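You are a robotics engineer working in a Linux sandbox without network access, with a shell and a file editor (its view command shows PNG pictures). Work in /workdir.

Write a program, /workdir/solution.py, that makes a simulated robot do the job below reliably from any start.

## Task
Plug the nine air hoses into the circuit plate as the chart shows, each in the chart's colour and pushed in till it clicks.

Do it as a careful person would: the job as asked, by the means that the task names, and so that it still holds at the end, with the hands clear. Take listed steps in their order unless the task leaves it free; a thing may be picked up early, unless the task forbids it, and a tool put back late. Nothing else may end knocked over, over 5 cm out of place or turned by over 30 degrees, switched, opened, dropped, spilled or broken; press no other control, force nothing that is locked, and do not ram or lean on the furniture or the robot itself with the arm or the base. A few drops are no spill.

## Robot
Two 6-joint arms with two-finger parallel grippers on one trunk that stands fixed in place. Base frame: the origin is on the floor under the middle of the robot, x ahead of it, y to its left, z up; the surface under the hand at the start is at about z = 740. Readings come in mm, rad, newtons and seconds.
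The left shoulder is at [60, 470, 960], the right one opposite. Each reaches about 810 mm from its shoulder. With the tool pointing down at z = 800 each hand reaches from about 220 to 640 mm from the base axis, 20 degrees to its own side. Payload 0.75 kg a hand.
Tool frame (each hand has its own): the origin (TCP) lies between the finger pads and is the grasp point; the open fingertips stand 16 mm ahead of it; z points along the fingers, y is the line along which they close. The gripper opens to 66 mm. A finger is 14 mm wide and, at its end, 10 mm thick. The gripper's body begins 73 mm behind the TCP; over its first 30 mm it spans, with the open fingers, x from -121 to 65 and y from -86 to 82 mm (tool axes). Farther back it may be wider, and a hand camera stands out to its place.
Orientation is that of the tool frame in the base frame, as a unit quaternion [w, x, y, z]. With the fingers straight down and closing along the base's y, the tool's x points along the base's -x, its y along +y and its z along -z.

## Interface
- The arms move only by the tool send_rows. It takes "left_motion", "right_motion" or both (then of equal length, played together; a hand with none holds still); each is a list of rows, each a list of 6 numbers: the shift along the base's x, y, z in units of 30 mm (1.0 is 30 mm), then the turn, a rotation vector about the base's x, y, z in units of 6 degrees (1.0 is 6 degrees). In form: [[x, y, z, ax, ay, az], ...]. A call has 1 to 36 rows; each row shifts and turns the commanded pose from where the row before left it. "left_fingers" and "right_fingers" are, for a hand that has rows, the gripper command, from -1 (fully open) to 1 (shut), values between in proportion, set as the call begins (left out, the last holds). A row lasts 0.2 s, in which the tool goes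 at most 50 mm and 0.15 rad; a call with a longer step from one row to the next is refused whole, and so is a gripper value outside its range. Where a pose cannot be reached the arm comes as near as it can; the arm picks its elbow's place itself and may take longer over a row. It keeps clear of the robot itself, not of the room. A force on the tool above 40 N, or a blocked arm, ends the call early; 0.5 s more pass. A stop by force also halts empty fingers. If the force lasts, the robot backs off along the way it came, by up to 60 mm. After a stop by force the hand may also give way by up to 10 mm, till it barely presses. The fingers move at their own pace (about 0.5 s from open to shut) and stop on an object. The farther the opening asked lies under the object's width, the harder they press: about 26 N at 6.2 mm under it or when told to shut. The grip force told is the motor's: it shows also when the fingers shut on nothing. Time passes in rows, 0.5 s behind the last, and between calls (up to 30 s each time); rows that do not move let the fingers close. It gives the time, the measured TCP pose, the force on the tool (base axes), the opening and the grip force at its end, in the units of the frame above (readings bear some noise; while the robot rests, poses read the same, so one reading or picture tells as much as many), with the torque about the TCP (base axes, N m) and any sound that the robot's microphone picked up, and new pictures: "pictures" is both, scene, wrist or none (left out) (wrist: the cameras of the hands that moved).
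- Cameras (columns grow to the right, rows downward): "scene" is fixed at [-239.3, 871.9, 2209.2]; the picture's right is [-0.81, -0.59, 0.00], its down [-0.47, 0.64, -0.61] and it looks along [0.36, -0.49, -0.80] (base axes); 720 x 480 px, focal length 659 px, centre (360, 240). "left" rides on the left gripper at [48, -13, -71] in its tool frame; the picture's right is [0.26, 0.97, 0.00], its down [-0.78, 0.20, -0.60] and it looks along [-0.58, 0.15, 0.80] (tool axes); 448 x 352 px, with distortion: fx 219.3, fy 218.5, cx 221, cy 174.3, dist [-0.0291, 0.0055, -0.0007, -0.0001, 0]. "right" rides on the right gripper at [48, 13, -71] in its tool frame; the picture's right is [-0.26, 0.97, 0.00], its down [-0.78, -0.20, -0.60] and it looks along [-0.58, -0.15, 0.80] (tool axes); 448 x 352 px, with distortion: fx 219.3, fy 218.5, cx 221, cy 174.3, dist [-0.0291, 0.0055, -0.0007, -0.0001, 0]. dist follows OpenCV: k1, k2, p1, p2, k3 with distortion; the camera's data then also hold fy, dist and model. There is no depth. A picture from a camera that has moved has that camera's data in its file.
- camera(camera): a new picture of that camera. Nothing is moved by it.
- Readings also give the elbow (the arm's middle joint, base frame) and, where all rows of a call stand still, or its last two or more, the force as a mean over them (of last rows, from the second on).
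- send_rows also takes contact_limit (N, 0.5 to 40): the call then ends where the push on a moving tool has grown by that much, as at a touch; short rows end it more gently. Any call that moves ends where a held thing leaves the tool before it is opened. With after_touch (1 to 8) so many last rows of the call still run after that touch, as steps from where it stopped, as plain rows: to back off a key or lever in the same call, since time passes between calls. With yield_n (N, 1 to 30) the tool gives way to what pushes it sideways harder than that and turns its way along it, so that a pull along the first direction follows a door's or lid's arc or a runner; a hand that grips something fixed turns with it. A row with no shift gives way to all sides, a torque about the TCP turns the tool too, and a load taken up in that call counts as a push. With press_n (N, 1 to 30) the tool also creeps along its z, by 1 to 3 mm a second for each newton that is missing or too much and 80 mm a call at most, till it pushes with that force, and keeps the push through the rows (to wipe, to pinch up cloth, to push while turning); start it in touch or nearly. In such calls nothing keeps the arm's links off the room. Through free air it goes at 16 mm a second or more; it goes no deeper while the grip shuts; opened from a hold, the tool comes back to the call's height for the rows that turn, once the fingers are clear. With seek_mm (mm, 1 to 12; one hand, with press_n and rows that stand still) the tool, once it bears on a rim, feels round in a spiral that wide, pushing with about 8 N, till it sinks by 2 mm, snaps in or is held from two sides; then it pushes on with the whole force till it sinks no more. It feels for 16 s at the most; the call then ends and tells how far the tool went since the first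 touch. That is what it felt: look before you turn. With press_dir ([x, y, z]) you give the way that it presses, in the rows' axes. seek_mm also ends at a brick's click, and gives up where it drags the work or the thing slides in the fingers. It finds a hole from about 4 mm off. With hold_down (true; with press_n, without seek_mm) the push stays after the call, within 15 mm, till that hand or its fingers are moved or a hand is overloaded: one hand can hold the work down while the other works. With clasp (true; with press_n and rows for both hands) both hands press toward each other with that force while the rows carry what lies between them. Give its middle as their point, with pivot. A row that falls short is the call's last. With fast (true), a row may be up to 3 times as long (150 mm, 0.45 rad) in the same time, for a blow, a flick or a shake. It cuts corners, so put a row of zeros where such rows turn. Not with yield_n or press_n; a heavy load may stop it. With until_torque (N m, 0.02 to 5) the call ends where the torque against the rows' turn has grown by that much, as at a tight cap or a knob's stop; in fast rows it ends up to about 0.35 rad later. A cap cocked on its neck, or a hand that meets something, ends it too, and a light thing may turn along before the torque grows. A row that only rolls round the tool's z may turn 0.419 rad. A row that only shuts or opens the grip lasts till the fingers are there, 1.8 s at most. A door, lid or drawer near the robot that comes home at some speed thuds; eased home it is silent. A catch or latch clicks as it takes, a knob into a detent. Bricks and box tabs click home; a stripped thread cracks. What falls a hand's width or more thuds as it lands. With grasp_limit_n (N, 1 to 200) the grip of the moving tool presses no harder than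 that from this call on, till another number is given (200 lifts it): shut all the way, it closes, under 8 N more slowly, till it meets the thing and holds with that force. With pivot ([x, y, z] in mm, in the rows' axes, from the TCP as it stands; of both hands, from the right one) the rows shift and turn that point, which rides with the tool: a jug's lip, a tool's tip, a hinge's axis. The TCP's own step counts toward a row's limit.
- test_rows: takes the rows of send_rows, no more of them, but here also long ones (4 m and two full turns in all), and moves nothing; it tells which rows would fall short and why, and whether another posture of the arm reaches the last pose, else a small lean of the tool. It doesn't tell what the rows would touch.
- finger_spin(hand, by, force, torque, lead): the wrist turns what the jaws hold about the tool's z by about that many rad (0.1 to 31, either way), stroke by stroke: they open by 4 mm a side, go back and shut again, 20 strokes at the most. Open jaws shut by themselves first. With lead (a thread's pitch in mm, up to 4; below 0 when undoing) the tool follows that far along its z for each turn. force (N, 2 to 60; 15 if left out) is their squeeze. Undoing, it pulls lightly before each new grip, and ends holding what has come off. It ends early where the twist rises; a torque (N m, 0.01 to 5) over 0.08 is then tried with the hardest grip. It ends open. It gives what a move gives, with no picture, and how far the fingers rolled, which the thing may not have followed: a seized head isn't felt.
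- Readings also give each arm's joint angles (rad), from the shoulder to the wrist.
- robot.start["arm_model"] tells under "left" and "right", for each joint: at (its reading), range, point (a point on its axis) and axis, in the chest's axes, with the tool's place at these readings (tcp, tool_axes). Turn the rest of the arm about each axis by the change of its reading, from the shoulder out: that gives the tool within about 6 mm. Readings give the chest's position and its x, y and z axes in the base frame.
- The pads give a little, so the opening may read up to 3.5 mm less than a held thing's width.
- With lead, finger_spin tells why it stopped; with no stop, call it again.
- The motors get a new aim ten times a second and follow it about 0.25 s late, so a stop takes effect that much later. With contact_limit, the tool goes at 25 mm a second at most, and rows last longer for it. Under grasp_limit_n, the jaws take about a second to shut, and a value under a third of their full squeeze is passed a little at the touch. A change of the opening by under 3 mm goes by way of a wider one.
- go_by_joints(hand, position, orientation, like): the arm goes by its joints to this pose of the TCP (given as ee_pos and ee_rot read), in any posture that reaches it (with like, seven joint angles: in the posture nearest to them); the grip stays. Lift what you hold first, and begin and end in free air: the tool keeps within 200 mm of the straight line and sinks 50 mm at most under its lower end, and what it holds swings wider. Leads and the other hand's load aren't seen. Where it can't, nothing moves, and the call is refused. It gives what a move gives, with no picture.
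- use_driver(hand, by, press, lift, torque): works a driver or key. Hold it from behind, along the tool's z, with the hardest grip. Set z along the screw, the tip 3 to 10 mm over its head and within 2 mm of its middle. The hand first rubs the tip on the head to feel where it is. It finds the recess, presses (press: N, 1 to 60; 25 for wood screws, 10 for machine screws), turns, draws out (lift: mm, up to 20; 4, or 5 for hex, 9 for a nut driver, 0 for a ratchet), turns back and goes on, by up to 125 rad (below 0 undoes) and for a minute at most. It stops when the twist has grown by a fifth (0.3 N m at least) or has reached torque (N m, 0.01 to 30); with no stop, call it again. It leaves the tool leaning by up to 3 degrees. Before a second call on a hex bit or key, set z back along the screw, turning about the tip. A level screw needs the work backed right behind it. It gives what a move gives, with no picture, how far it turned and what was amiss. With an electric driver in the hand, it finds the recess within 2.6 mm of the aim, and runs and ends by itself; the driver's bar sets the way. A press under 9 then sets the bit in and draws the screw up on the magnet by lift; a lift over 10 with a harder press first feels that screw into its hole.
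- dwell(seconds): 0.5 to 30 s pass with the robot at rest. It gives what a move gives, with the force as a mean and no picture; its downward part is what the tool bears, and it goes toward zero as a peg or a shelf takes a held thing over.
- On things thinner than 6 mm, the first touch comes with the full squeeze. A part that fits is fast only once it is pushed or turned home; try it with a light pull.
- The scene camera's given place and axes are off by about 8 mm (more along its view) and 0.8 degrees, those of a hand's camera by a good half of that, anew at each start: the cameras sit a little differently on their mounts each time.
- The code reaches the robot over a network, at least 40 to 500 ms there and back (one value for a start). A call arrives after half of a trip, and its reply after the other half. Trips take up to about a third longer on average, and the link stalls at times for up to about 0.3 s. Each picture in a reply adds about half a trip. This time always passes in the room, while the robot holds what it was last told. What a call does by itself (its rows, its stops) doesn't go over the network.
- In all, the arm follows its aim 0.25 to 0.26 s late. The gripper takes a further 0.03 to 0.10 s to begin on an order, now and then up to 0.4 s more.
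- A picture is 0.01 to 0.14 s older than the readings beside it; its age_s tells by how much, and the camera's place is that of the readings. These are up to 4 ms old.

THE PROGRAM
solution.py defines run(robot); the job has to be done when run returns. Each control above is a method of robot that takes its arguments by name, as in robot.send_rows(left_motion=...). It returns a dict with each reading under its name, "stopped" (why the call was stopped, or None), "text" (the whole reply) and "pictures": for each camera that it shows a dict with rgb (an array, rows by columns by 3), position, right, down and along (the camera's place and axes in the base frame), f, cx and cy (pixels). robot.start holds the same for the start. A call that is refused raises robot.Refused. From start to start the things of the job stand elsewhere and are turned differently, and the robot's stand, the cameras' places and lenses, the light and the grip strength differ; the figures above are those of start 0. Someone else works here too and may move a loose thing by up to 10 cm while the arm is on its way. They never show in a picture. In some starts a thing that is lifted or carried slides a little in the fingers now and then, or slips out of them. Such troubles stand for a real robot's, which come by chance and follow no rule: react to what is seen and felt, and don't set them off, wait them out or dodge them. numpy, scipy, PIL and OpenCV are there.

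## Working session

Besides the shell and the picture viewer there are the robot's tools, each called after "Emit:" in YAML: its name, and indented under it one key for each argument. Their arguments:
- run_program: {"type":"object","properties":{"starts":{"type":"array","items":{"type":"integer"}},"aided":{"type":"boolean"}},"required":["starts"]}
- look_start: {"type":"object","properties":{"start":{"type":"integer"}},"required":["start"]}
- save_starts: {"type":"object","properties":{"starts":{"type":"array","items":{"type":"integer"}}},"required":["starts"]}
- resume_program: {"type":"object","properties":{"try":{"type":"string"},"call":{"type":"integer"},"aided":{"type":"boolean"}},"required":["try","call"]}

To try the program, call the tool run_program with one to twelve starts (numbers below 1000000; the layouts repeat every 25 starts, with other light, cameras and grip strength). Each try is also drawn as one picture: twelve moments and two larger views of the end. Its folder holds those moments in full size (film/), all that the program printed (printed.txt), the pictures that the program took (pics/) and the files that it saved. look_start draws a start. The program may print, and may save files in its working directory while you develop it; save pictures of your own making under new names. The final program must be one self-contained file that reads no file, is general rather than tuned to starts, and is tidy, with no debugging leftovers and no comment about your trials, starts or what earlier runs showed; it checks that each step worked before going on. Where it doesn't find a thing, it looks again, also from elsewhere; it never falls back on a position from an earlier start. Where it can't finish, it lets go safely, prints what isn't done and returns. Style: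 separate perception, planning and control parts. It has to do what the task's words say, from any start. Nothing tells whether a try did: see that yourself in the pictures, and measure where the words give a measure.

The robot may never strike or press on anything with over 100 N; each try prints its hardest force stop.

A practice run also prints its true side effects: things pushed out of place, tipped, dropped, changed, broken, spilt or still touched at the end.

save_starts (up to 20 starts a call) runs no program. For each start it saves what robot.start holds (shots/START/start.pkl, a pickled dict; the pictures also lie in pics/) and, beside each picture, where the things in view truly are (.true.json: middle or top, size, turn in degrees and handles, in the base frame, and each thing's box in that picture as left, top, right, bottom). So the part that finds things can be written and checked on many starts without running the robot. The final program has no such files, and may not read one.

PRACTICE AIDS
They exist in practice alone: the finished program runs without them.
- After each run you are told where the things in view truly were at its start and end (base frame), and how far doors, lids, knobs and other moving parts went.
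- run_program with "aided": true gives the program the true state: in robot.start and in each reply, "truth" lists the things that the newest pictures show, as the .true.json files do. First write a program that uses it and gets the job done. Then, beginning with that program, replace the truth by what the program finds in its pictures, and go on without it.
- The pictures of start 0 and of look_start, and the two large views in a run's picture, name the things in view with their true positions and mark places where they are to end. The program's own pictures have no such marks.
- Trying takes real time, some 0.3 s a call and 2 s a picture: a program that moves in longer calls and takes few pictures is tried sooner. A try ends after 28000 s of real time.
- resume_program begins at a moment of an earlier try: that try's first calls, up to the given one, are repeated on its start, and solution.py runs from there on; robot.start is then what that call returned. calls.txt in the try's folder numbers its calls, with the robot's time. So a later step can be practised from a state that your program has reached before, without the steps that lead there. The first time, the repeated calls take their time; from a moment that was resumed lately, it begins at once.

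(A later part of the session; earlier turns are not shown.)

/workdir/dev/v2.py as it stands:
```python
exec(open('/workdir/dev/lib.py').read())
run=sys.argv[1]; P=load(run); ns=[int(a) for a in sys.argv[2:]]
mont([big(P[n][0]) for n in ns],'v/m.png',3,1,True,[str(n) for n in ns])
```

Emit:
run_program:
  starts: [100,101,103,104,105,106,107,108,109,111,112,118]

```text
start 100: the program ran to its end; ended at 2129 s after 1085 calls; force stops 1, the hardest at 40 N; side effects: none; picture: runs/034_start100/film.png
truly, at the start (base frame, mm): air hose middle [443.0, 358.0, 743.0]; hose plug middle [298.0, 351.0, 747.0], turned -87.0 degrees; hose plug middle [588.0, 365.0, 747.0], turned -87.0 degrees; air hose middle [397.0, 312.0, 743.0]; hose plug middle [252.0, 307.0, 747.0], turned -88.0 degrees; hose plug middle [542.0, 316.0, 747.0], turned -88.0 degrees; air hose middle [457.0, 256.0, 743.0]; hose plug middle [315.0, 284.0, 747.0], turned -101.0 degrees; hose plug middle [600.0, 228.0, 747.0], turned -101.0 degrees; air hose middle [395.0, 214.0, 743.0]; hose plug middle [275.0, 211.0, 747.0], turned -89.0 degrees; hose plug middle [515.0, 217.0, 747.0], turned -89.0 degrees; air hose middle [395.0, 175.0, 743.0]; hose plug middle [274.0, 176.0, 747.0], turned -90.0 degrees; hose plug middle [515.0, 175.0, 747.0], turned -90.0 degrees; air hose middle [363.0, -332.0, 743.0]
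truly, at the end (base frame, mm): air hose middle [316.0, 29.0, 867.0]; hose plug middle [293.0, 63.0, 805.0], turned -117.0 degrees; hose plug middle [293.0, -28.0, 805.0], turned 10.0 degrees; air hose middle [331.0, -184.0, 862.0]; hose plug middle [400.0, -242.0, 806.0], turned 22.0 degrees; hose plug middle [293.0, -112.0, 805.0], turned 3.0 degrees; air hose middle [298.0, -92.0, 835.0]; hose plug middle [360.0, -70.0, 805.0], turned -139.0 degrees; hose plug middle [293.0, -70.0, 806.0], turned 4.0 degrees; air hose middle [373.0, -174.0, 799.0]; hose plug middle [399.0, -196.0, 807.0], turned -40.0 degrees; hose plug middle [449.0, -155.0, 763.0], turned 101.0 degrees; air hose middle [364.0, 7.0, 857.0]; hose plug middle [375.0, -6.0, 806.0], turned -137.0 degrees; hose plug middle [339.0, 63.0, 805.0], turned 112.0 degrees; air hose middle [426.0, -111.0, 869.0]
285 Setback: the plug has shifted in the fingers
370 Setback: the plug is not where it was
387 Setback: the fingers have missed the plug
420 Setback: the fingers have missed the plug
459 Setback: the plug is not where it was
491 Setback: the plug is not where it was
524 Setback: the plug is not where it was
561 Setback: the plug is not where it was
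598 Setback: the plug is not where it was
640 Setback: the plug is not where it was
682 Setback: the plug is not where it was
724 Setback: the plug is not where it was
766 Setback: the plug is not where it was
974 Setback: a move has failed: stopped in row 11 (left hand): the held thing left t
1085 Setback: no way found to take the loose yellow hose

start 101: the program ran to its end; ended at 1352 s after 570 calls; force stops 0; side effects: none; picture: runs/034_start101/film.png
truly, at the start (base frame, mm): air hose middle [479.0, 370.0, 743.0]; hose plug middle [339.0, 410.0, 747.0], turned -106.0 degrees; hose plug middle [618.0, 329.0, 747.0], turned -106.0 degrees; air hose middle [520.0, 197.0, 743.0]; hose plug middle [375.0, 193.0, 747.0], turned -88.0 degrees; hose plug middle [665.0, 201.0, 747.0], turned -88.0 degrees; air hose middle [462.0, 281.0, 743.0]; hose plug middle [317.0, 273.0, 747.0], turned -87.0 degrees; hose plug middle [607.0, 289.0, 747.0], turned -87.0 degrees; air hose middle [429.0, 245.0, 743.0]; hose plug middle [309.0, 242.0, 747.0], turned -89.0 degrees; hose plug middle [549.0, 248.0, 747.0], turned -89.0 degrees; air hose middle [348.0, 234.0, 745.0]; hose plug middle [235.0, 210.0, 747.0], turned -92.0 degrees; hose plug middle [443.0, 304.0, 748.0], turned -42.0 degrees; air hose middle [364.0, -322.0, 743.0]
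truly, at the end (base frame, mm): air hose middle [298.0, -92.0, 838.0]; hose plug middle [293.0, -70.0, 805.0], turned 177.0 degrees; hose plug middle [360.0, -70.0, 805.0], turned 76.0 degrees; air hose middle [304.0, 14.0, 879.0]; hose plug middle [292.0, -28.0, 805.0], turned -141.0 degrees; hose plug middle [293.0, 64.0, 805.0], turned -6.0 degrees; air hose middle [332.0, -186.0, 862.0]; hose plug middle [400.0, -242.0, 805.0], turned 6.0 degrees; hose plug middle [293.0, -112.0, 805.0], turned 4.0 degrees; air hose middle [396.0, -172.0, 870.0]; hose plug middle [398.0, -198.0, 806.0], turned -57.0 degrees; hose plug middle [374.0, -134.0, 805.0], turned 65.0 degrees; air hose middle [363.0, 25.0, 855.0]; hose plug middle [338.0, 63.0, 805.0], turned 121.0 degrees; hose plug middle [375.0, -6.0, 805.0], turned -162.0 degrees; air hose middle [429.0, -104.0, 868.0]
570 All nine hoses are plugged in.

start 103: the program ran to its end; ended at 1092 s after 551 calls; force stops 0; side effects: none; picture: runs/034_start103/film.png
truly, at the start (base frame, mm): air hose middle [447.0, 370.0, 743.0]; hose plug middle [303.0, 374.0, 747.0], turned -98.0 degrees; hose plug middle [592.0, 373.0, 747.0], turned -90.0 degrees; air hose middle [526.0, 347.0, 744.0]; hose plug middle [405.0, 425.0, 747.0], turned -128.0 degrees; hose plug middle [658.0, 288.0, 747.0], turned -113.0 degrees; air hose middle [383.0, 311.0, 743.0]; hose plug middle [239.0, 290.0, 747.0], turned -81.0 degrees; hose plug middle [527.0, 326.0, 747.0], turned -87.0 degrees; air hose middle [404.0, 225.0, 743.0]; hose plug middle [284.0, 223.0, 747.0], turned -89.0 degrees; hose plug middle [524.0, 228.0, 747.0], turned -89.0 degrees; air hose middle [385.0, 174.0, 743.0]; hose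 plug middle [265.0, 179.0, 747.0], turned -92.0 degrees; hose plug middle [505.0, 170.0, 747.0], turned -92.0 degrees; air hose middle [354.0, -348.0, 744.0]
truly, at the end (base frame, mm): air hose middle [309.0, 19.0, 879.0]; hose plug middle [293.0, 64.0, 806.0], turned -125.0 degrees; hose plug middle [293.0, -28.0, 806.0], turned 18.0 degrees; air hose middle [333.0, -184.0, 866.0]; hose plug middle [293.0, -112.0, 805.0], turned 154.0 degrees; hose plug middle [400.0, -242.0, 805.0], turned -112.0 degrees; air hose middle [314.0, -104.0, 851.0]; hose plug middle [360.0, -70.0, 805.0], turned -76.0 degrees; hose plug middle [293.0, -70.0, 805.0], turned 4.0 degrees; air hose middle [398.0, -168.0, 870.0]; hose plug middle [375.0, -135.0, 805.0], turned -116.0 degrees; hose plug middle [400.0, -198.0, 805.0], turned -130.0 degrees; air hose middle [354.0, 9.0, 860.0]; hose plug middle [375.0, -6.0, 805.0], turned -161.0 degrees; hose plug middle [338.0, 63.0, 805.0], turned 103.0 degrees; air hose middle [435.0, -14.0, 867.0]
551 All nine hoses are plugged in.

start 104: the program ran to its end; ended at 1469 s after 684 calls; force stops 0; side effects: none; picture: runs/034_start104/film.png
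truly, at the start (base frame, mm): air hose middle [574.0, 323.0, 743.0]; hose plug middle [434.0, 361.0, 747.0], turned -105.0 degrees; hose plug middle [714.0, 285.0, 747.0], turned -105.0 degrees; air hose middle [456.0, 305.0, 743.0]; hose plug middle [316.0, 347.0, 747.0], turned -107.0 degrees; hose plug middle [595.0, 263.0, 747.0], turned -107.0 degrees; air hose middle [458.0, 214.0, 743.0]; hose plug middle [313.0, 216.0, 747.0], turned -91.0 degrees; hose plug middle [604.0, 212.0, 747.0], turned -91.0 degrees; air hose middle [565.0, 165.0, 743.0]; hose plug middle [446.0, 152.0, 747.0], turned -83.0 degrees; hose plug middle [685.0, 179.0, 747.0], turned -83.0 degrees; air hose middle [444.0, 134.0, 743.0]; hose plug middle [324.0, 124.0, 747.0], turned -85.0 degrees; hose plug middle [564.0, 144.0, 747.0], turned -85.0 degrees; air hose middle [479.0, -399.0, 743.0]
truly, at the end (base frame, mm): air hose middle [404.0, -228.0, 870.0]; hose plug middle [342.0, -162.0, 805.0], turned -123.0 degrees; hose plug middle [448.0, -292.0, 805.0], turned 150.0 degrees; air hose middle [360.0, -44.0, 878.0]; hose plug middle [343.0, 14.0, 806.0], turned -145.0 degrees; hose plug middle [342.0, -78.0, 805.0], turned 108.0 degrees; air hose middle [375.0, -146.0, 874.0]; hose plug middle [342.0, -120.0, 805.0], turned -118.0 degrees; hose plug middle [411.0, -120.0, 806.0], turned 48.0 degrees; air hose middle [396.0, -36.0, 864.0]; hose plug middle [386.0, 14.0, 806.0], turned -133.0 degrees; hose plug middle [425.0, -57.0, 805.0], turned 20.0 degrees; air hose middle [412.0, -224.0, 838.0]; hose plug middle [425.0, -185.0, 805.0], turned 100.0 degrees; hose plug middle [449.0, -247.0, 805.0], turned -83.0 degrees; air hose middle [483.0, -162.0, 869.0]
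249 Setback: the hose lies out of reach
518 Setback: the hose lies out of reach
533 Setback: the hose lies out of reach
550 Setback: the hose lies out of reach
684 All nine hoses are plugged in.

start 105: the program ran to its end; ended at 1248 s after 566 calls; force stops 0; side effects: none; picture: runs/034_start105/film.png
truly, at the start (base frame, mm): air hose middle [492.0, 343.0, 746.0]; hose plug middle [348.0, 363.0, 747.0], turned -85.0 degrees; hose plug middle [637.0, 337.0, 747.0], turned 92.0 degrees; air hose middle [416.0, 343.0, 745.0]; hose plug middle [274.0, 334.0, 747.0], turned -93.0 degrees; hose plug middle [550.0, 396.0, 747.0], turned -62.0 degrees; air hose middle [482.0, 253.0, 743.0]; hose plug middle [338.0, 267.0, 747.0], turned -95.0 degrees; hose plug middle [627.0, 239.0, 747.0], turned -96.0 degrees; air hose middle [444.0, 236.0, 744.0]; hose plug middle [326.0, 216.0, 747.0], turned -81.0 degrees; hose plug middle [559.0, 271.0, 748.0], turned -66.0 degrees; air hose middle [407.0, 172.0, 743.0]; hose plug middle [286.0, 169.0, 747.0], turned -88.0 degrees; hose plug middle [527.0, 176.0, 747.0], turned -88.0 degrees; air hose middle [430.0, -327.0, 743.0]
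truly, at the end (base frame, mm): air hose middle [336.0, -182.0, 864.0]; hose plug middle [293.0, -111.0, 806.0], turned 96.0 degrees; hose plug middle [400.0, -242.0, 806.0], turned -30.0 degrees; air hose middle [299.0, -95.0, 838.0]; hose plug middle [360.0, -70.0, 805.0], turned -172.0 degrees; hose plug middle [293.0, -70.0, 805.0], turned 65.0 degrees; air hose middle [314.0, 29.0, 870.0]; hose plug middle [293.0, 64.0, 805.0], turned -127.0 degrees; hose plug middle [293.0, -27.0, 805.0], turned 10.0 degrees; air hose middle [397.0, -165.0, 870.0]; hose plug middle [374.0, -134.0, 805.0], turned -116.0 degrees; hose plug middle [400.0, -198.0, 806.0], turned -114.0 degrees; air hose middle [353.0, 2.0, 853.0]; hose plug middle [375.0, -6.0, 805.0], turned -160.0 degrees; hose plug middle [338.0, 62.0, 805.0], turned 103.0 degrees; air hose middle [493.0, 107.0, 871.0]
319 Setback: the fingers have missed the plug
566 All nine hoses are plugged in.

start 106: the program ran to its end; ended at 1081 s after 537 calls; force stops 0; side effects: none; picture: runs/034_start106/film.png
truly, at the start (base frame, mm): air hose middle [494.0, 316.0, 743.0]; hose plug middle [351.0, 343.0, 747.0], turned -101.0 degrees; hose plug middle [637.0, 291.0, 747.0], turned -100.0 degrees; air hose middle [495.0, 259.0, 744.0]; hose plug middle [364.0, 321.0, 747.0], turned -116.0 degrees; hose plug middle [631.0, 207.0, 747.0], turned -108.0 degrees; air hose middle [376.0, 289.0, 743.0]; hose plug middle [234.0, 319.0, 747.0], turned -102.0 degrees; hose plug middle [518.0, 259.0, 747.0], turned -102.0 degrees; air hose middle [409.0, 225.0, 743.0]; hose plug middle [289.0, 225.0, 747.0], turned -90.0 degrees; hose plug middle [529.0, 225.0, 747.0], turned -90.0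 degrees; air hose middle [380.0, 186.0, 743.0]; hose plug middle [260.0, 186.0, 747.0], turned -90.0 degrees; hose plug middle [500.0, 187.0, 747.0], turned -90.0 degrees; air hose middle [489.0, -350.0, 743.0]
truly, at the end (base frame, mm): air hose middle [332.0, -186.0, 859.0]; hose plug middle [400.0, -242.0, 805.0], turned 1.0 degrees; hose plug middle [293.0, -112.0, 805.0], turned 6.0 degrees; air hose middle [301.0, -94.0, 841.0]; hose plug middle [293.0, -69.0, 805.0], turned -178.0 degrees; hose plug middle [360.0, -70.0, 805.0], turned 83.0 degrees; air hose middle [306.0, 16.0, 879.0]; hose plug middle [293.0, 64.0, 805.0], turned -178.0 degrees; hose plug middle [293.0, -28.0, 805.0], turned 23.0 degrees; air hose middle [398.0, -174.0, 869.0]; hose plug middle [398.0, -198.0, 805.0], turned -63.0 degrees; hose plug middle [375.0, -134.0, 805.0], turned 57.0 degrees; air hose middle [373.0, 44.0, 845.0]; hose plug middle [375.0, -6.0, 805.0], turned -129.0 degrees; hose plug middle [337.0, 64.0, 805.0], turned 105.0 degrees; air hose middle [496.0, -35.0, 870.0]
537 All nine hoses are plugged in.

start 107: the program ran to its end; ended at 1118 s after 578 calls; force stops 0; side effects: none; picture: runs/034_start107/film.png
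truly, at the start (base frame, mm): air hose middle [515.0, 292.0, 743.0]; hose plug middle [370.0, 287.0, 747.0], turned -91.0 degrees; hose plug middle [660.0, 301.0, 747.0], turned -88.0 degrees; air hose middle [426.0, 300.0, 743.0]; hose plug middle [288.0, 255.0, 747.0], turned -72.0 degrees; hose plug middle [564.0, 344.0, 747.0], turned -72.0 degrees; air hose middle [526.0, 214.0, 743.0]; hose plug middle [382.0, 228.0, 747.0], turned -96.0 degrees; hose plug middle [671.0, 199.0, 747.0], turned -96.0 degrees; air hose middle [437.0, 180.0, 743.0]; hose plug middle [317.0, 173.0, 747.0], turned -87.0 degrees; hose plug middle [557.0, 187.0, 747.0], turned -87.0 degrees; air hose middle [464.0, 137.0, 743.0]; hose plug middle [344.0, 140.0, 747.0], turned -91.0 degrees; hose plug middle [584.0, 135.0, 747.0], turned -91.0 degrees; air hose middle [409.0, -378.0, 743.0]
truly, at the end (base frame, mm): air hose middle [396.0, -146.0, 859.0]; hose plug middle [342.0, -119.0, 805.0], turned 171.0 degrees; hose plug middle [411.0, -120.0, 805.0], turned 151.0 degrees; air hose middle [395.0, -231.0, 872.0]; hose plug middle [449.0, -292.0, 806.0], turned 56.0 degrees; hose plug middle [343.0, -162.0, 805.0], turned 50.0 degrees; air hose middle [349.0, -46.0, 880.0]; hose plug middle [342.0, -78.0, 805.0], turned -112.0 degrees; hose plug middle [343.0, 13.0, 805.0], turned 35.0 degrees; air hose middle [395.0, -38.0, 862.0]; hose plug middle [387.0, 14.0, 806.0], turned -120.0 degrees; hose plug middle [425.0, -56.0, 805.0], turned 16.0 degrees; air hose middle [452.0, -213.0, 862.0]; hose plug middle [424.0, -184.0, 805.0], turned 161.0 degrees; hose plug middle [448.0, -247.0, 806.0], turned 138.0 degrees; air hose middle [486.0, -61.0, 867.0]
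578 All nine hoses are plugged in.

start 108: the program ran to its end; ended at 1669 s after 788 calls; force stops 1, the hardest at 40 N; side effects: none; picture: runs/034_start108/film.png
truly, at the start (base frame, mm): air hose middle [547.0, 321.0, 743.0]; hose plug middle [402.0, 328.0, 747.0], turned -93.0 degrees; hose plug middle [692.0, 313.0, 747.0], turned -93.0 degrees; air hose middle [501.0, 274.0, 743.0]; hose plug middle [356.0, 290.0, 747.0], turned -96.0 degrees; hose plug middle [645.0, 258.0, 747.0], turned -96.0 degrees; air hose middle [490.0, 232.0, 743.0]; hose plug middle [346.0, 246.0, 747.0], turned -96.0 degrees; hose plug middle [635.0, 218.0, 747.0], turned -96.0 degrees; air hose middle [464.0, 198.0, 743.0]; hose plug middle [344.0, 212.0, 747.0], turned -97.0 degrees; hose plug middle [583.0, 184.0, 747.0], turned -97.0 degrees; air hose middle [460.0, 145.0, 743.0]; hose plug middle [340.0, 153.0, 747.0], turned -94.0 degrees; hose plug middle [580.0, 137.0, 747.0], turned -94.0 degrees; air hose middle [452.0, -356.0, 743.0]
truly, at the end (base frame, mm): air hose middle [427.0, -240.0, 858.0]; hose plug middle [499.0, -292.0, 805.0], turned 43.0 degrees; hose plug middle [393.0, -162.0, 805.0], turned 3.0 degrees; air hose middle [430.0, -128.0, 881.0]; hose plug middle [392.0, -119.0, 805.0], turned -100.0 degrees; hose plug middle [461.0, -121.0, 805.0], turned 47.0 degrees; air hose middle [409.0, -43.0, 874.0]; hose plug middle [393.0, 14.0, 806.0], turned 123.0 degrees; hose plug middle [392.0, -78.0, 806.0], turned 99.0 degrees; air hose middle [515.0, -203.0, 850.0]; hose plug middle [475.0, -185.0, 806.0], turned -57.0 degrees; hose plug middle [500.0, -247.0, 805.0], turned 149.0 degrees; air hose middle [471.0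, -4.0, 845.0]; hose plug middle [475.0, -56.0, 805.0], turned -125.0 degrees; hose plug middle [437.0, 14.0, 805.0], turned 127.0 degrees; air hose middle [542.0, -62.0, 865.0]
211 Setback: a move has failed: stopped in row 25 (right hand): the force on the too
549 Setback: the plug has shifted in the fingers
572 Setback: the plug has shifted in the fingers
580 Setback: the plug has shifted in the fingers
588 Setback: the plug has shifted in the fingers
788 All nine hoses are plugged in.

start 109: the program ran to its end; ended at 1208 s after 577 calls; force stops 0; side effects: none; picture: runs/034_start109/film.png
truly, at the start (base frame, mm): air hose middle [547.0, 399.0, 743.0]; hose plug middle [402.0, 411.0, 747.0], turned -95.0 degrees; hose plug middle [692.0, 387.0, 747.0], turned -95.0 degrees; air hose middle [502.0, 307.0, 743.0]; hose plug middle [357.0, 308.0, 747.0], turned -90.0 degrees; hose plug middle [648.0, 305.0, 747.0], turned -91.0 degrees; air hose middle [459.0, 272.0, 743.0]; hose plug middle [313.0, 269.0, 747.0], turned -89.0 degrees; hose plug middle [604.0, 274.0, 747.0], turned -89.0 degrees; air hose middle [445.0, 213.0, 743.0]; hose plug middle [325.0, 212.0, 747.0], turned -90.0 degrees; hose plug middle [565.0, 214.0, 747.0], turned -90.0 degrees; air hose middle [518.0, 193.0, 743.0]; hose plug middle [398.0, 199.0, 747.0], turned -93.0 degrees; hose plug middle [638.0, 187.0, 747.0], turned -93.0 degrees; air hose middle [492.0, -336.0, 743.0]
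truly, at the end (base frame, mm): air hose middle [399.0, -182.0, 871.0]; hose plug middle [342.0, -112.0, 805.0], turned -126.0 degrees; hose plug middle [450.0, -242.0, 805.0], turned -106.0 degrees; air hose middle [386.0, -85.0, 879.0]; hose plug middle [343.0, -70.0, 805.0], turned -109.0 degrees; hose plug middle [411.0, -71.0, 805.0], turned 48.0 degrees; air hose middle [318.0, 20.0, 862.0]; hose plug middle [343.0, -29.0, 807.0], turned -74.0 degrees; hose plug middle [343.0, 63.0, 805.0], turned -9.0 degrees; air hose middle [444.0, -172.0, 871.0]; hose plug middle [448.0, -198.0, 805.0], turned -62.0 degrees; hose plug middle [424.0, -134.0, 805.0], turned 54.0 degrees; air hose middle [417.0, 46.0, 844.0]; hose plug middle [424.0, -6.0, 805.0], turned -132.0 degrees; hose plug middle [387.0, 63.0, 805.0], turned 113.0 degrees; air hose middle [498.0, -17.0, 856.0]
519 Setback: the plug has shifted in the fingers
577 All nine hoses are plugged in.

start 111: the program ran to its end; ended at 1571 s after 644 calls; force stops 0; side effects: none; picture: runs/034_start111/film.png
truly, at the start (base frame, mm): air hose middle [543.0, 291.0, 743.0]; hose plug middle [405.0, 336.0, 747.0], turned -108.0 degrees; hose plug middle [681.0, 246.0, 747.0], turned -108.0 degrees; air hose middle [500.0, 360.0, 743.0]; hose plug middle [363.0, 409.0, 747.0], turned -109.0 degrees; hose plug middle [636.0, 312.0, 747.0], turned -110.0 degrees; air hose middle [377.0, 273.0, 743.0]; hose plug middle [232.0, 288.0, 747.0], turned -96.0 degrees; hose plug middle [521.0, 259.0, 747.0], turned -96.0 degrees; air hose middle [393.0, 211.0, 743.0]; hose plug middle [273.0, 210.0, 747.0], turned -90.0 degrees; hose plug middle [514.0, 211.0, 747.0], turned -90.0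 degrees; air hose middle [401.0, 180.0, 743.0]; hose plug middle [281.0, 180.0, 747.0], turned -90.0 degrees; hose plug middle [521.0, 180.0, 747.0], turned -90.0 degrees; air hose middle [504.0, -321.0, 743.0]
truly, at the end (base frame, mm): air hose middle [301.0, -92.0, 839.0]; hose plug middle [293.0, -70.0, 805.0], turned -175.0 degrees; hose plug middle [360.0, -69.0, 806.0], turned 77.0 degrees; air hose middle [361.0, -173.0, 867.0]; hose plug middle [398.0, -241.0, 805.0], turned -22.0 degrees; hose plug middle [293.0, -112.0, 805.0], turned 5.0 degrees; air hose middle [314.0, 25.0, 874.0]; hose plug middle [293.0, 64.0, 806.0], turned -130.0 degrees; hose plug middle [293.0, -28.0, 805.0], turned 12.0 degrees; air hose middle [395.0, -171.0, 871.0]; hose plug middle [400.0, -198.0, 805.0], turned 25.0 degrees; hose plug middle [374.0, -134.0, 806.0], turned 63.0 degrees; air hose middle [353.0, 1.0, 855.0]; hose plug middle [375.0, -6.0, 806.0], turned -161.0 degrees; hose plug middle [338.0, 62.0, 806.0], turned 99.0 degrees; air hose middle [437.0, -14.0, 867.0]
148 Setback: the fingers have missed the plug
174 Setback: the fingers have missed the plug
199 Setback: the fingers have missed the plug
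447 Setback: the hose lies out of reach
644 All nine hoses are plugged in.

start 112: the program ran to its end; ended at 1188 s after 545 calls; force stops 0; side effects: none; picture: runs/034_start112/film.png
truly, at the start (base frame, mm): air hose middle [442.0, 385.0, 743.0]; hose plug middle [297.0, 372.0, 747.0], turned -85.0 degrees; hose plug middle [587.0, 398.0, 747.0], turned -85.0 degrees; air hose middle [530.0, 338.0, 743.0]; hose plug middle [388.0, 306.0, 747.0], turned -81.0 degrees; hose plug middle [670.0, 376.0, 747.0], turned -75.0 degrees; air hose middle [445.0, 297.0, 743.0]; hose plug middle [300.0, 290.0, 747.0], turned -87.0 degrees; hose plug middle [590.0, 305.0, 747.0], turned -87.0 degrees; air hose middle [465.0, 251.0, 743.0]; hose plug middle [345.0, 242.0, 747.0], turned -86.0 degrees; hose plug middle [585.0, 260.0, 747.0], turned -86.0 degrees; air hose middle [353.0, 185.0, 743.0]; hose plug middle [233.0, 194.0, 747.0], turned -94.0 degrees; hose plug middle [473.0, 175.0, 747.0], turned -94.0 degrees; air hose middle [490.0, -382.0, 744.0]
truly, at the end (base frame, mm): air hose middle [291.0, 14.0, 881.0]; hose plug middle [293.0, 64.0, 805.0], turned -166.0 degrees; hose plug middle [293.0, -28.0, 805.0], turned 9.0 degrees; air hose middle [338.0, -184.0, 868.0]; hose plug middle [293.0, -112.0, 805.0], turned -173.0 degrees; hose plug middle [400.0, -242.0, 805.0], turned -141.0 degrees; air hose middle [302.0, -93.0, 826.0]; hose plug middle [360.0, -69.0, 805.0], turned -52.0 degrees; hose plug middle [294.0, -70.0, 805.0], turned -82.0 degrees; air hose middle [398.0, -170.0, 869.0]; hose plug middle [374.0, -134.0, 805.0], turned -124.0 degrees; hose plug middle [398.0, -198.0, 805.0], turned 144.0 degrees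; air hose middle [369.0, 27.0, 842.0]; hose plug middle [337.0, 62.0, 805.0], turned -107.0 degrees; hose plug middle [375.0, -6.0, 805.0], turned 34.0 degrees; air hose middle [432.0, -3.0, 866.0]
545 All nine hoses are plugged in.

start 118: the program ran to its end; ended at 1332 s after 558 calls; force stops 0; side effects: none; picture: runs/034_start118/film.png
truly, at the start (base frame, mm): air hose middle [590.0, 353.0, 743.0]; hose plug middle [468.0, 430.0, 747.0], turned -124.0 degrees; hose plug middle [726.0, 317.0, 747.0], turned -85.0 degrees; air hose middle [484.0, 356.0, 744.0]; hose plug middle [345.0, 316.0, 747.0], turned -76.0 degrees; hose plug middle [625.0, 388.0, 747.0], turned -83.0 degrees; air hose middle [548.0, 250.0, 744.0]; hose plug middle [405.0, 278.0, 747.0], turned -97.0 degrees; hose plug middle [692.0, 238.0, 747.0], turned -87.0 degrees; air hose middle [513.0, 256.0, 743.0]; hose plug middle [399.0, 219.0, 747.0], turned -78.0 degrees; hose plug middle [627.0, 290.0, 747.0], turned -79.0 degrees; air hose middle [465.0, 182.0, 743.0]; hose plug middle [346.0, 168.0, 747.0], turned -83.0 degrees; hose plug middle [585.0, 196.0, 747.0], turned -83.0 degrees; air hose middle [459.0, -311.0, 743.0]
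truly, at the end (base frame, mm): air hose middle [455.0, -175.0, 870.0]; hose plug middle [392.0, -112.0, 805.0], turned -108.0 degrees; hose plug middle [498.0, -242.0, 806.0], turned 164.0 degrees; air hose middle [432.0, -99.0, 872.0]; hose plug middle [392.0, -70.0, 805.0], turned -110.0 degrees; hose plug middle [461.0, -70.0, 805.0], turned 47.0 degrees; air hose middle [399.0, 10.0, 880.0]; hose plug middle [392.0, -28.0, 805.0], turned 170.0 degrees; hose plug middle [393.0, 64.0, 805.0], turned 128.0 degrees; air hose middle [493.0, -168.0, 871.0]; hose plug middle [474.0, -134.0, 805.0], turned -130.0 degrees; hose plug middle [500.0, -198.0, 805.0], turned -97.0 degrees; air hose middle [451.0, 16.0, 864.0]; hose plug middle [475.0, -6.0, 805.0], turned -159.0 degrees; hose plug middle [437.0, 63.0, 805.0], turned 142.0 degrees; air hose middle [545.0, -13.0, 862.0]
558 All nine hoses are plugged in.
```

```bash
cd /workdir; f(){ awk -v a=$2 -v b=$3 '$1+0>=a && $1 ~ /^[0-9]+$/ {f=1} $1+0>b && $1 ~ /^[0-9]+$/ {f=0} f' runs/$1/log.txt | cut -c1-${4:-190} ; }; f 034_start100 246 392 170
```

```text
246 send_rows t=488.5 left n=2 p=[508.6, 221.2, 760.6] F=[-4.8, 2.5, 3.3] w=27.9   
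247 send_rows t=489.5 left n=2 p=[509.3, 219.1, 761.8] F=[-4.1, 3.2, 2.3] w=27.9   
   # left [1.39 0.3  0.97 0.23 0.75 0.35]
   # >> settle left
248 send_rows t=490.6 left n=2 p=[510.5, 218.7, 758.5] F=[-3.7, 2.7, 2.9] w=27.9   
   # left [ 0.16  0.67 -0.74  0.04  0.63  0.16]
   # >> close left
249 send_rows t=492.1 left n=3 p=[510.9, 219.2, 758.2] F=[-3.3, 3.3, 2.6] w=12.4 {'left_fingers': 1.0}  
250 camera {'camera': 'left'}
   # expected [-0.6 -0.3 12.3] ax[ 0.81 -0.    0.59] q0.98 ang 53.7 got [ 0.1 -0.4 12.2] ax[0.83 0.   0.56] q0.90 ang 56.0
251 send_rows t=494.8 left n=8 p=[483.8, 218.3, 826.7] F=[5.6, -4.5, -4.7] w=12.4   
   # >> lift left
252 send_rows t=499.1 left n=18 p=[466.5, 225.8, 1157.8] F=[1.4, -1.0, -3.5] w=12.4   
   # CHECKPOINT 252 252
   # >> hand_over
253 send_rows t=504.5 left n=19 p=[343.1, 62.1, 1155.4] F=[-1.9, 3.7, -2.6] w=12.4   
254 send_rows t=509.4 right n=21 p=[418.7, -78.6, 1045.2] F=[-9.0, -5.0, -1.5] w=65.7 {'right_fingers': -1.0}  
255 camera {'camera': 'right'}
   # hanging [375.4  -8.3 978.6] ax[-0.05  0.16 -0.99] q0.92 ang -177.3
256 send_rows t=512.1 right n=8 p=[391.5, -44.6, 992.9] F=[0.8, -0.8, 2.1] w=65.7   
257 camera {'camera': 'right'}
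   # hanging [373.2  -4.3 976.9] ax[ 0.09 -0.21 -0.97] q1.00 ang 174.8
258 send_rows t=514.6 right n=7 p=[374.2, -7.9, 985.2] F=[-7.3, -7.5, -2.3] w=65.7   
259 camera {'camera': 'right'}
   # hanging [369.1   2.  972.6] ax[ 0.08 -0.12 -0.99] q0.94 ang 175.2
260 dwell t=516.7  {'seconds': 1.0}  
261 send_rows t=518.1 right n=4 p=[370.6, -1.4, 980.2] F=[9.5, 8.9, -0.6] w=65.7   
262 camera {'camera': 'right'}
   # hanging [365.3   3.6 973.7] ax[-0.09  0.29 -0.95] q0.92 ang -174.5
   # >> settle right
263 send_rows t=520.8 right n=8 p=[390.9, -11.0, 989.2] F=[6.6, 4.6, -1.2] w=65.7   
264 send_rows t=522.5 right n=5 p=[368.2, -2.8, 984.4] F=[-6.7, -5.2, 0.5] w=65.7   
265 send_rows t=523.5 right n=2 p=[366.4, -2.5, 979.1] F=[-3.1, -3.1, 1.7] w=65.7   
   # left [ 0.85  0.21  0.62  0.16  0.59 -0.44]
   # >> close right
266 send_rows t=525.1 right n=3 p=[365.9, -1.9, 979.0] F=[-3.3, -2.8, 0.4] w=12.5 {'right_fingers': 1.0}  
267 camera {'camera': 'right'}
   # expected [ 1.1 -1.1  8.4] ax[0.81 0.01 0.59] q0.92 ang 53.7 got [-0.3 -0.6  9.5] ax[0.87 0.   0.49] q0.58 ang 60.6
268 send_rows t=527.5 left n=6 p=[344.5, 61.8, 1111.3] F=[6.6, -8.9, 5.2] w=12.4   
   # CHECKPOINT 268 268
   # >> bring_first left ('V12', 'R2')
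269 send_rows t=537.3 left n=25 p=[371.3, -128.1, 912.7] F=[-0.7, -0.8, 3.3] w=12.4 right n=25 p=[408.3, -194.8, 946.2] F=[1.9, 0.4, 2.7] w=12.4   
270 send_rows t=539.4 left n=7 p=[371.0, -127.6, 859.1] F=[-0.6, -0.8, 3.0] w=12.4 right n=7 p=[408.7, -194.3, 891.9] F=[2.0, -0.6, 3.2] w=12.4   
   # >> plug_in
271 send_rows t=541.0 left n=5 p=[370.7, -126.8, 841.3] F=[-0.6, -0.9, 1.8] w=12.4   
272 camera {'camera': 'left'}
   # held [ 0.1  0.2 12.5] ax[0.86 0.02 0.51] q0.92 ang 59.1 port True [-0.63 -0.53  0.45]
273 send_rows t=542.7 left n=3 p=[372.0, -125.6, 830.5] F=[-0.1, -0.6, 1.8] w=12.4   
274 send_rows t=543.7 left n=2 p=[367.5, -127.5, 824.2] F=[-0.8, 2.0, 2.3] w=12.4   
275 send_rows t=545.1 left n=4 p=[372.7, -125.5, 825.3] F=[2.3, -9.6, -5.9] w=12.4   
   # above [1.29 3.01 2.25] for [-0.5  0.   0. ]
276 send_rows t=546.8 left n=5 p=[368.8, -127.1, 820.5] F=[-5.7, 14.2, 8.2] w=12.4   
   # landing [-1.68 -0.2  -2.57]
277 send_rows t=548.0 left n=3 p=[369.0, -127.3, 818.5] F=[-5.0, 11.8, 11.7] w=12.4   
   # push 5 [-1.39  0.58 -4.62]
278 send_rows t=549.2 left n=3 p=[369.1, -127.3, 814.0] F=[-1.2, 5.1, 10.2] w=12.4   {'heard': 'snap'}
   # push 8 [-1.32  0.85 -9.19]
   # SEATED V12 left 0 [-1.68 -0.2  -2.57] [-1.55  0.22 -9.19]
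279 send_rows t=550.8 left n=5 p=[369.2, -127.4, 813.8] F=[-0.5, 0.0, 0.3] w=12.4   
   # >> let_go left
280 send_rows t=552.2 left n=3 p=[369.2, -127.5, 814.0] F=[0.2, -0.6, -0.3] w=26.5 {'left_fingers': 0.21212121212121215}  
281 send_rows t=554.2 left n=7 p=[322.0, -107.9, 847.1] F=[2.0, -10.2, -4.9] w=26.5   
282 send_rows t=558.1 left n=16 p=[328.5, 333.2, 1029.9] F=[4.4, -2.8, 1.3] w=26.5   
   # CHECKPOINT 282 282
   # >> bring_second right R2
283 send_rows t=566.0 right n=30 p=[393.1, -206.5, 900.2] F=[-3.5, -1.5, -0.1] w=12.5   
   # >> plug_in
284 send_rows t=568.4 right n=9 p=[393.6, -206.9, 838.1] F=[-4.5, -1.3, 3.7] w=12.5   
285 camera {'camera': 'right'}
   # held [ 0.9 -0.4  7. ] ax[ 0.91 -0.02  0.41] q0.75 ang 65.7 port True [-0.58  0.17 -0.37]
   # TROUBLE Setback: the plug has shifted in the fingers
   # >> regroup
286 dwell t=570.5  {'seconds': 1.0}  
287 send_rows t=572.3 right n=6 p=[393.9, -207.8, 863.0] F=[5.5, 1.7, -5.3] w=12.5   
288 camera {'camera': 'right'}
   # CHECKPOINT 288 288
   # >> hand_over
289 send_rows t=577.8 right n=9 p=[373.8, -190.5, 865.5] F=[-5.0, 0.4, 2.2] w=12.4   
290 send_rows t=582.0 left n=18 p=[343.8, -98.1, 961.6] F=[-4.0, 5.8, 0.8] w=65.8 {'left_fingers': -1.0}  
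291 camera {'camera': 'left'}
292 camera {'camera': 'right'}
   # neck [ 2.06  9.   -6.56]
293 send_rows t=584.6 left n=7 p=[366.6, -135.6, 916.2] F=[-3.9, 8.1, 0.6] w=65.8   
294 camera {'camera': 'left'}
295 camera {'camera': 'right'}
   # neck [ 0.09  8.26 -1.7 ]
296 send_rows t=586.9 left n=6 p=[375.5, -167.2, 908.9] F=[-6.1, 9.6, 0.3] w=65.8   
297 camera {'camera': 'left'}
298 camera {'camera': 'right'}
   # neck [ 0.09  8.26 -1.7 ]
   # >> settle left
299 send_rows t=588.8 left n=4 p=[375.9, -169.2, 913.0] F=[3.9, -7.0, -3.0] w=65.8   
   # left [-0.93  0.44 -1.02  0.01  0.04  0.1 ]
   # >> close left
300 send_rows t=590.4 left n=3 p=[375.4, -169.8, 913.9] F=[2.6, -5.6, 0.1] w=3.4 {'left_fingers': 1.0}  
   # expected [42.8 -0.3 37. ] ax[ 0.81 -0.01  0.58] q0.00 ang 54.2 got [41.7 -0.7 36.9] ax[ 0.81 -0.    0.59] q0.00 ang 54.0
   # CHECKPOINT 300 300
   # >> let_go right
301 send_rows t=591.8 right n=3 p=[375.2, -190.6, 865.2] F=[-1.8, -0.9, 1.2] w=26.5 {'right_fingers': 0.21212121212121215}  
302 send_rows t=593.9 right n=7 p=[382.8, -245.1, 886.8] F=[1.3, 0.0, -5.3] w=26.5   
303 send_rows t=600.1 right n=26 p=[331.9, -325.4, 1032.3] F=[1.2, 0.3, -3.6] w=26.5   
   # CHECKPOINT 303 303
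   # >> hand_over
304 send_rows t=606.3 left n=11 p=[336.7, -64.1, 889.3] F=[-1.0, -5.4, -6.7] w=3.4   
305 send_rows t=610.8 right n=17 p=[251.8, -113.0, 890.8] F=[0.7, -4.9, 1.1] w=65.3 {'right_fingers': -1.0}  
306 camera {'camera': 'right'}
   # hanging [329.5 -78.7 834.7] ax[-0.39 -0.12 -0.91] q0.75 ang -156.8
307 send_rows t=613.8 right n=9 p=[300.0, -95.7, 857.2] F=[-3.4, -6.3, 0.7] w=65.3   {'heard': 'pop'}
308 camera {'camera': 'right'}
   # hanging [337.9 -74.5 834.7] ax[ 0.15  0.06 -0.99] q0.85 ang 171.5
309 send_rows t=617.3 right n=11 p=[328.8, -79.8, 840.0] F=[0.2, 1.5, 2.8] w=65.3   
310 camera {'camera': 'right'}
   # hanging [338.7 -73.7 834.8] ax[-0.03  0.02 -1.  ] q0.98 ang -178.6
   # >> settle right
311 send_rows t=619.3 right n=4 p=[328.1, -76.7, 842.7] F=[-0.4, -0.7, -5.0] w=65.4   
312 send_rows t=620.5 right n=3 p=[331.4, -76.6, 843.0] F=[-2.4, -4.9, 0.7] w=65.3   
   # left [ 0.   -0.01 -0.15 -0.84  0.1  -0.81]
   # >> close right
313 send_rows t=622.5 right n=3 p=[331.9, -76.2, 843.3] F=[-2.0, -2.7, 2.4] w=12.3 {'right_fingers': 1.0}  
314 camera {'camera': 'right'}
   # expected [ 2.3 -0.3  9.2] ax[ 0.81 -0.01  0.58] q0.98 ang 54.5 got [ 1.5 -0.4  9.9] ax[0.82 0.03 0.57] q0.67 ang 55.5
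   # CHECKPOINT 314 314
   # >> let_go left
315 send_rows t=624.4 left n=3 p=[342.9, -61.0, 890.5] F=[-0.6, 1.3, -0.3] w=26.3 {'left_fingers': 0.21212121212121215}  
316 send_rows t=626.4 left n=7 p=[353.3, -10.7, 924.5] F=[5.7, -6.6, -3.5] w=26.3   
317 send_rows t=631.4 left n=19 p=[328.8, 335.0, 1029.8] F=[5.5, -2.0, 0.4] w=26.3   
   # CHECKPOINT 317 317
   # >> check_ports
318 send_rows t=635.6 left n=15 p=[374.2, -5.1, 931.8] F=[-4.7, 6.8, 0.2] w=66.0 {'left_fingers': -1.0}  
319 camera {'camera': 'left'}
320 send_rows t=640.0 left n=16 p=[328.8, 334.8, 1030.2] F=[-0.8, -0.6, 2.8] w=66.0   
   # checked B1 True
   # checked V2 True
   # checked V4 True
   # checked B2 True
   # checked C2 True
321 send_rows t=644.6 left n=16 p=[375.6, -20.5, 991.4] F=[-7.7, 11.4, -3.8] w=66.0 {'left_fingers': -1.0}  
322 camera {'camera': 'left'}
323 send_rows t=649.3 left n=16 p=[330.0, 335.0, 1030.5] F=[4.2, -2.4, 2.2] w=66.0   
324 send_rows t=653.8 left n=16 p=[374.3, 61.4, 914.2] F=[-3.1, 3.3, 1.5] w=66.0 {'left_fingers': -1.0}  
325 camera {'camera': 'left'}
326 send_rows t=658.6 left n=17 p=[328.6, 333.6, 1027.9] F=[-2.9, 1.1, -0.1] w=66.0   
   # checked A1 True
   # unchecked {'V12', 'C1', 'A2'}
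   # CHECKPOINT 326 326
   # >> bring_second right R2
327 send_rows t=662.9 right n=13 p=[393.1, -201.5, 904.5] F=[-0.3, 0.4, -5.3] w=12.3   
   # >> plug_in
328 send_rows t=665.3 right n=9 p=[392.2, -202.9, 840.5] F=[1.4, 0.7, 3.7] w=12.3   
329 camera {'camera': 'right'}
   # held [ 1.8 -0.4 10.1] ax[0.83 0.01 0.56] q0.73 ang 55.9 port True [-0.45  0.3  -0.21]
330 send_rows t=667.0 right n=3 p=[390.9, -203.2, 830.7] F=[-0.8, -0.8, 3.5] w=12.3   
331 send_rows t=668.0 right n=2 p=[392.7, -201.9, 828.1] F=[-3.2, -1.7, 2.6] w=12.3   
   # above [0.16 0.33 4.78] for [-0.5 -0.   0. ]
332 send_rows t=669.2 right n=3 p=[393.1, -202.4, 821.7] F=[-4.0, -3.8, 9.0] w=12.3   
   # landing [ 0.18 -0.12 -1.62]
333 send_rows t=670.3 right n=2 p=[393.4, -202.2, 821.6] F=[-8.6, -6.6, 15.0] w=12.3   
   # push 5 [ 0.64  0.24 -1.69]
334 send_rows t=673.7 right n=14 p=[393.6, -201.7, 821.1] F=[-7.1, -5.9, 15.5] w=12.3   
   # push 8 [ 1.02  1.05 -2.12]
335 send_rows t=675.3 right n=5 p=[394.6, -200.9, 830.4] F=[4.0, 1.9, -5.2] w=12.3   
336 send_rows t=676.4 right n=2 p=[391.5, -204.1, 832.4] F=[3.7, 2.1, -7.0] w=12.3   
337 send_rows t=677.6 right n=3 p=[390.8, -204.5, 828.5] F=[-2.0, -3.1, 3.3] w=12.3   
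   # above [-2.93 -0.22  5.19] for [-2. -0.  0.]
338 send_rows t=678.9 right n=3 p=[391.3, -203.5, 822.0] F=[-1.5, -2.7, 5.5] w=12.3   
   # landing [-1.71  0.24 -1.28]
339 send_rows t=679.9 right n=2 p=[392.0, -202.9, 820.4] F=[-1.8, -3.3, 5.9] w=12.3   
   # push 5 [-0.65 -0.18 -2.83]
340 send_rows t=680.9 right n=2 p=[392.0, -202.9, 818.5] F=[-2.9, -1.3, 10.9] w=12.3   
   # push 8 [-0.58 -0.2  -4.72]
341 send_rows t=681.9 right n=2 p=[392.0, -203.0, 815.4] F=[-1.7, -0.3, 11.1] w=12.3   
   # push 11 [-0.58 -0.16 -7.81]
342 send_rows t=682.9 right n=2 p=[392.4, -202.9, 813.6] F=[-5.5, -4.7, 19.0] w=12.3   {'heard': 'snap'}
   # push 13 [-0.07  0.01 -9.58]
   # SEATED R2 right 1 [-1.71  0.24 -1.28] [-0.05  0.05 -9.58]
343 send_rows t=684.3 right n=4 p=[392.3, -203.0, 813.7] F=[-1.3, -2.2, -0.2] w=12.3   
   # >> let_go right
344 send_rows t=685.8 right n=3 p=[391.9, -203.4, 813.0] F=[0.0, -1.5, -3.9] w=26.5 {'right_fingers': 0.21212121212121215}  
345 send_rows t=687.8 right n=7 p=[353.7, -235.3, 845.4] F=[3.0, 2.3, -6.2] w=26.5   
346 send_rows t=691.1 right n=13 p=[331.7, -326.2, 1031.8] F=[0.2, 0.4, -3.4] w=26.5   
   # >> review
   # >> check_ports
347 send_rows t=694.7 left n=14 p=[331.9, -56.1, 957.7] F=[-5.1, 11.1, -2.6] w=66.0 {'left_fingers': -1.0}  
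348 camera {'camera': 'left'}
349 send_rows t=698.7 left n=14 p=[329.0, 333.7, 1028.7] F=[4.4, -3.0, 2.5] w=66.0   
   # checked B1 True
   # checked V12 False
   # checked R2 True
   # checked V2 True
   # checked A1 True
   # checked V4 True
   # checked B2 True
   # checked C2 True
350 send_rows t=701.4 left n=9 p=[373.5, 154.5, 956.7] F=[-3.9, 4.5, -1.0] w=66.0 {'left_fingers': -1.0}  
351 camera {'camera': 'left'}
352 send_rows t=704.5 left n=10 p=[328.1, 333.5, 1029.0] F=[-0.2, -0.3, 3.6] w=66.0   
   # checked C1 True
   # checked A2 True
   # unchecked set()
   # >> begin yellow ('R2', 'V12')
   # CHECKPOINT 352 352
   # >> retrieve
353 send_rows t=707.6 right n=9 p=[420.1, -195.6, 969.2] F=[-8.6, -4.6, -1.6] w=66.1 {'right_fingers': -1.0}  
354 camera {'camera': 'right'}
355 send_rows t=709.6 right n=6 p=[422.7, -265.2, 967.1] F=[10.3, 4.8, -0.7] w=66.1   
356 camera {'camera': 'right'}
357 send_rows t=712.2 right n=9 p=[332.6, -327.3, 1030.9] F=[5.4, 1.8, 2.5] w=66.1   
   # loose [ 674.9 -193.4  860.6] ax[ 0.82  0.08 -0.57] q0.84 ang 124.7 True True
358 send_rows t=716.8 right n=9 p=[466.9, -195.5, 966.8] F=[-9.4, -5.7, -1.8] w=66.1 {'right_fingers': -1.0}  
359 camera {'camera': 'right'}
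360 send_rows t=718.8 right n=6 p=[469.7, -266.1, 965.6] F=[9.0, 5.1, 1.0] w=66.1   
361 camera {'camera': 'right'}
362 send_rows t=721.2 right n=8 p=[332.5, -327.2, 1031.3] F=[5.3, 3.5, 2.3] w=66.1   
   # loose [ 675.3 -193.5  859.8] ax[ 0.82  0.08 -0.57] q0.98 ang 124.6 True True
   # loose [ 687.9 -193.6  883.3] ax[ 0.87  0.09 -0.48] q0.94 ang 118.9 True True
363 send_rows t=725.2 right n=10 p=[412.3, -100.2, 965.8] F=[-7.5, -7.6, -2.9] w=66.1 {'right_fingers': -1.0}  
364 camera {'camera': 'right'}
365 send_rows t=727.2 right n=6 p=[414.0, -170.3, 964.7] F=[8.2, 6.5, 1.1] w=66.1   
366 camera {'camera': 'right'}
367 send_rows t=729.6 right n=8 p=[330.9, -326.3, 1030.7] F=[5.5, 3.4, 2.4] w=66.1   
   # loose [ 397.2 -170.4  774.2] ax[ 0.49 -0.2  -0.85] q0.77 ang 150.0 False False
   # cost 17.53
   # retrieve [ 397.2 -170.4  774.2] ax[ 0.49 -0.2  -0.85] q0.77 ang 150.0 right [40.5  0.  36.9] ax[0.81 0.   0.59] q0.00 ang 54.0 [ 0.56  0.42  1.95  0.8   0.71 -2.36]
368 send_rows t=736.4 right n=22 p=[379.7, -197.2, 884.3] F=[-4.9, -2.8, 1.5] w=28.1 {'right_fingers': 0.1515151515151515}  
369 send_rows t=738.8 right n=9 p=[377.5, -175.3, 850.0] F=[-6.0, -2.9, 1.2] w=28.1   
370 camera {'camera': 'right'}
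   # refit [ 394.6 -169.1  775. ] ax[ 0.43 -0.21 -0.88] q0.21 ang 153.7
   # TROUBLE Setback: the plug is not where it was
   # >> regroup
371 dwell t=740.7  {'seconds': 1.0}  
372 send_rows t=741.9 right n=3 p=[378.0, -174.9, 850.2] F=[-4.9, -3.6, 1.3] w=28.1 {'right_fingers': 0.1515151515151515}  
373 send_rows t=744.0 right n=7 p=[386.7, -200.7, 903.3] F=[0.0, 0.2, -4.4] w=28.1   
374 send_rows t=749.2 right n=23 p=[329.5, -326.7, 1029.9] F=[4.8, 2.2, 1.3] w=28.1   
   # CHECKPOINT 374 374
   # >> retrieve
375 send_rows t=752.3 right n=10 p=[418.5, -196.3, 969.3] F=[-8.0, -6.1, -2.5] w=66.3 {'right_fingers': -1.0}  
376 camera {'camera': 'right'}
377 send_rows t=754.3 right n=6 p=[419.2, -266.7, 968.1] F=[9.8, 4.6, 0.9] w=66.3   
378 camera {'camera': 'right'}
379 send_rows t=757.0 right n=9 p=[330.8, -327.0, 1030.0] F=[4.9, 2.2, 2.0] w=66.3   
   # loose [ 675.7 -193.1  859.7] ax[ 0.83  0.07 -0.55] q0.80 ang 123.6 True True
   # loose [ 397.3 -171.6  770.6] ax[ 0.65 -0.28 -0.71] q0.70 ang 137.7 False False
   # cost 19.76
   # retrieve [ 397.3 -171.6  770.6] ax[ 0.65 -0.28 -0.71] q0.70 ang 137.7 right [40.5  0.  36.9] ax[0.81 0.   0.59] q0.00 ang 54.0 [ 0.7   0.35  2.31 -0.65 -0.34 -0.62]
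380 send_rows t=764.1 right n=20 p=[333.1, -200.6, 861.8] F=[-0.5, 1.3, 1.3] w=28.0 {'right_fingers': 0.1515151515151515}  
381 send_rows t=766.7 right n=10 p=[355.4, -173.9, 838.3] F=[-4.6, -4.1, 1.0] w=28.0   
382 camera {'camera': 'right'}
   # refit [ 398.1 -168.6  772.5] ax[ 0.66 -0.3  -0.69] q0.52 ang 136.3
383 send_rows t=769.6 right n=10 p=[358.6, -159.6, 820.5] F=[-2.7, -3.4, 3.1] w=28.0   
384 camera {'camera': 'right'}
   # refit [ 400.1 -167.8  772. ] ax[ 0.63 -0.32 -0.71] q0.56 ang 138.4
   # >> settle right
385 send_rows t=771.1 right n=3 p=[363.2, -153.7, 814.8] F=[-4.4, -3.1, 2.4] w=28.0   
386 send_rows t=772.1 right n=2 p=[365.3, -153.9, 814.4] F=[-4.8, -4.9, 1.8] w=28.0   
   # left [-0.68  0.71  0.38 -0.28  0.19 -0.  ]
   # >> close right
387 send_rows t=773.5 right n=3 p=[364.8, -151.7, 815.1] F=[-3.7, -3.2, 1.5] w=0.0 {'right_fingers': 1.0}  
   # TROUBLE Setback: the fingers have missed the plug
   # >> regroup
388 dwell t=775.1  {'seconds': 1.0}  
389 send_rows t=777.4 right n=3 p=[365.0, -152.4, 814.9] F=[0.0, -1.6, 1.6] w=26.1 {'right_fingers': 0.21212121212121215}  
390 send_rows t=779.2 right n=6 p=[359.1, -163.0, 856.1] F=[4.7, 5.4, -3.8] w=26.0   
391 send_rows t=781.1 right n=6 p=[353.7, -178.5, 887.5] F=[5.2, 3.8, -3.8] w=26.0   
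392 send_rows t=787.4 right n=28 p=[332.4, -327.3, 1032.5] F=[1.3, 1.0, -4.0] w=26.0   
   # CHECKPOINT 392 392
   # >> retrieve
```

```bash
cd /workdir; export OMP_NUM_THREADS=1 OPENBLAS_NUM_THREADS=1; python3 dev/v2.py 034_start100 285 297 306 308 310 314 319 322 348
```

```text
(no output)
```

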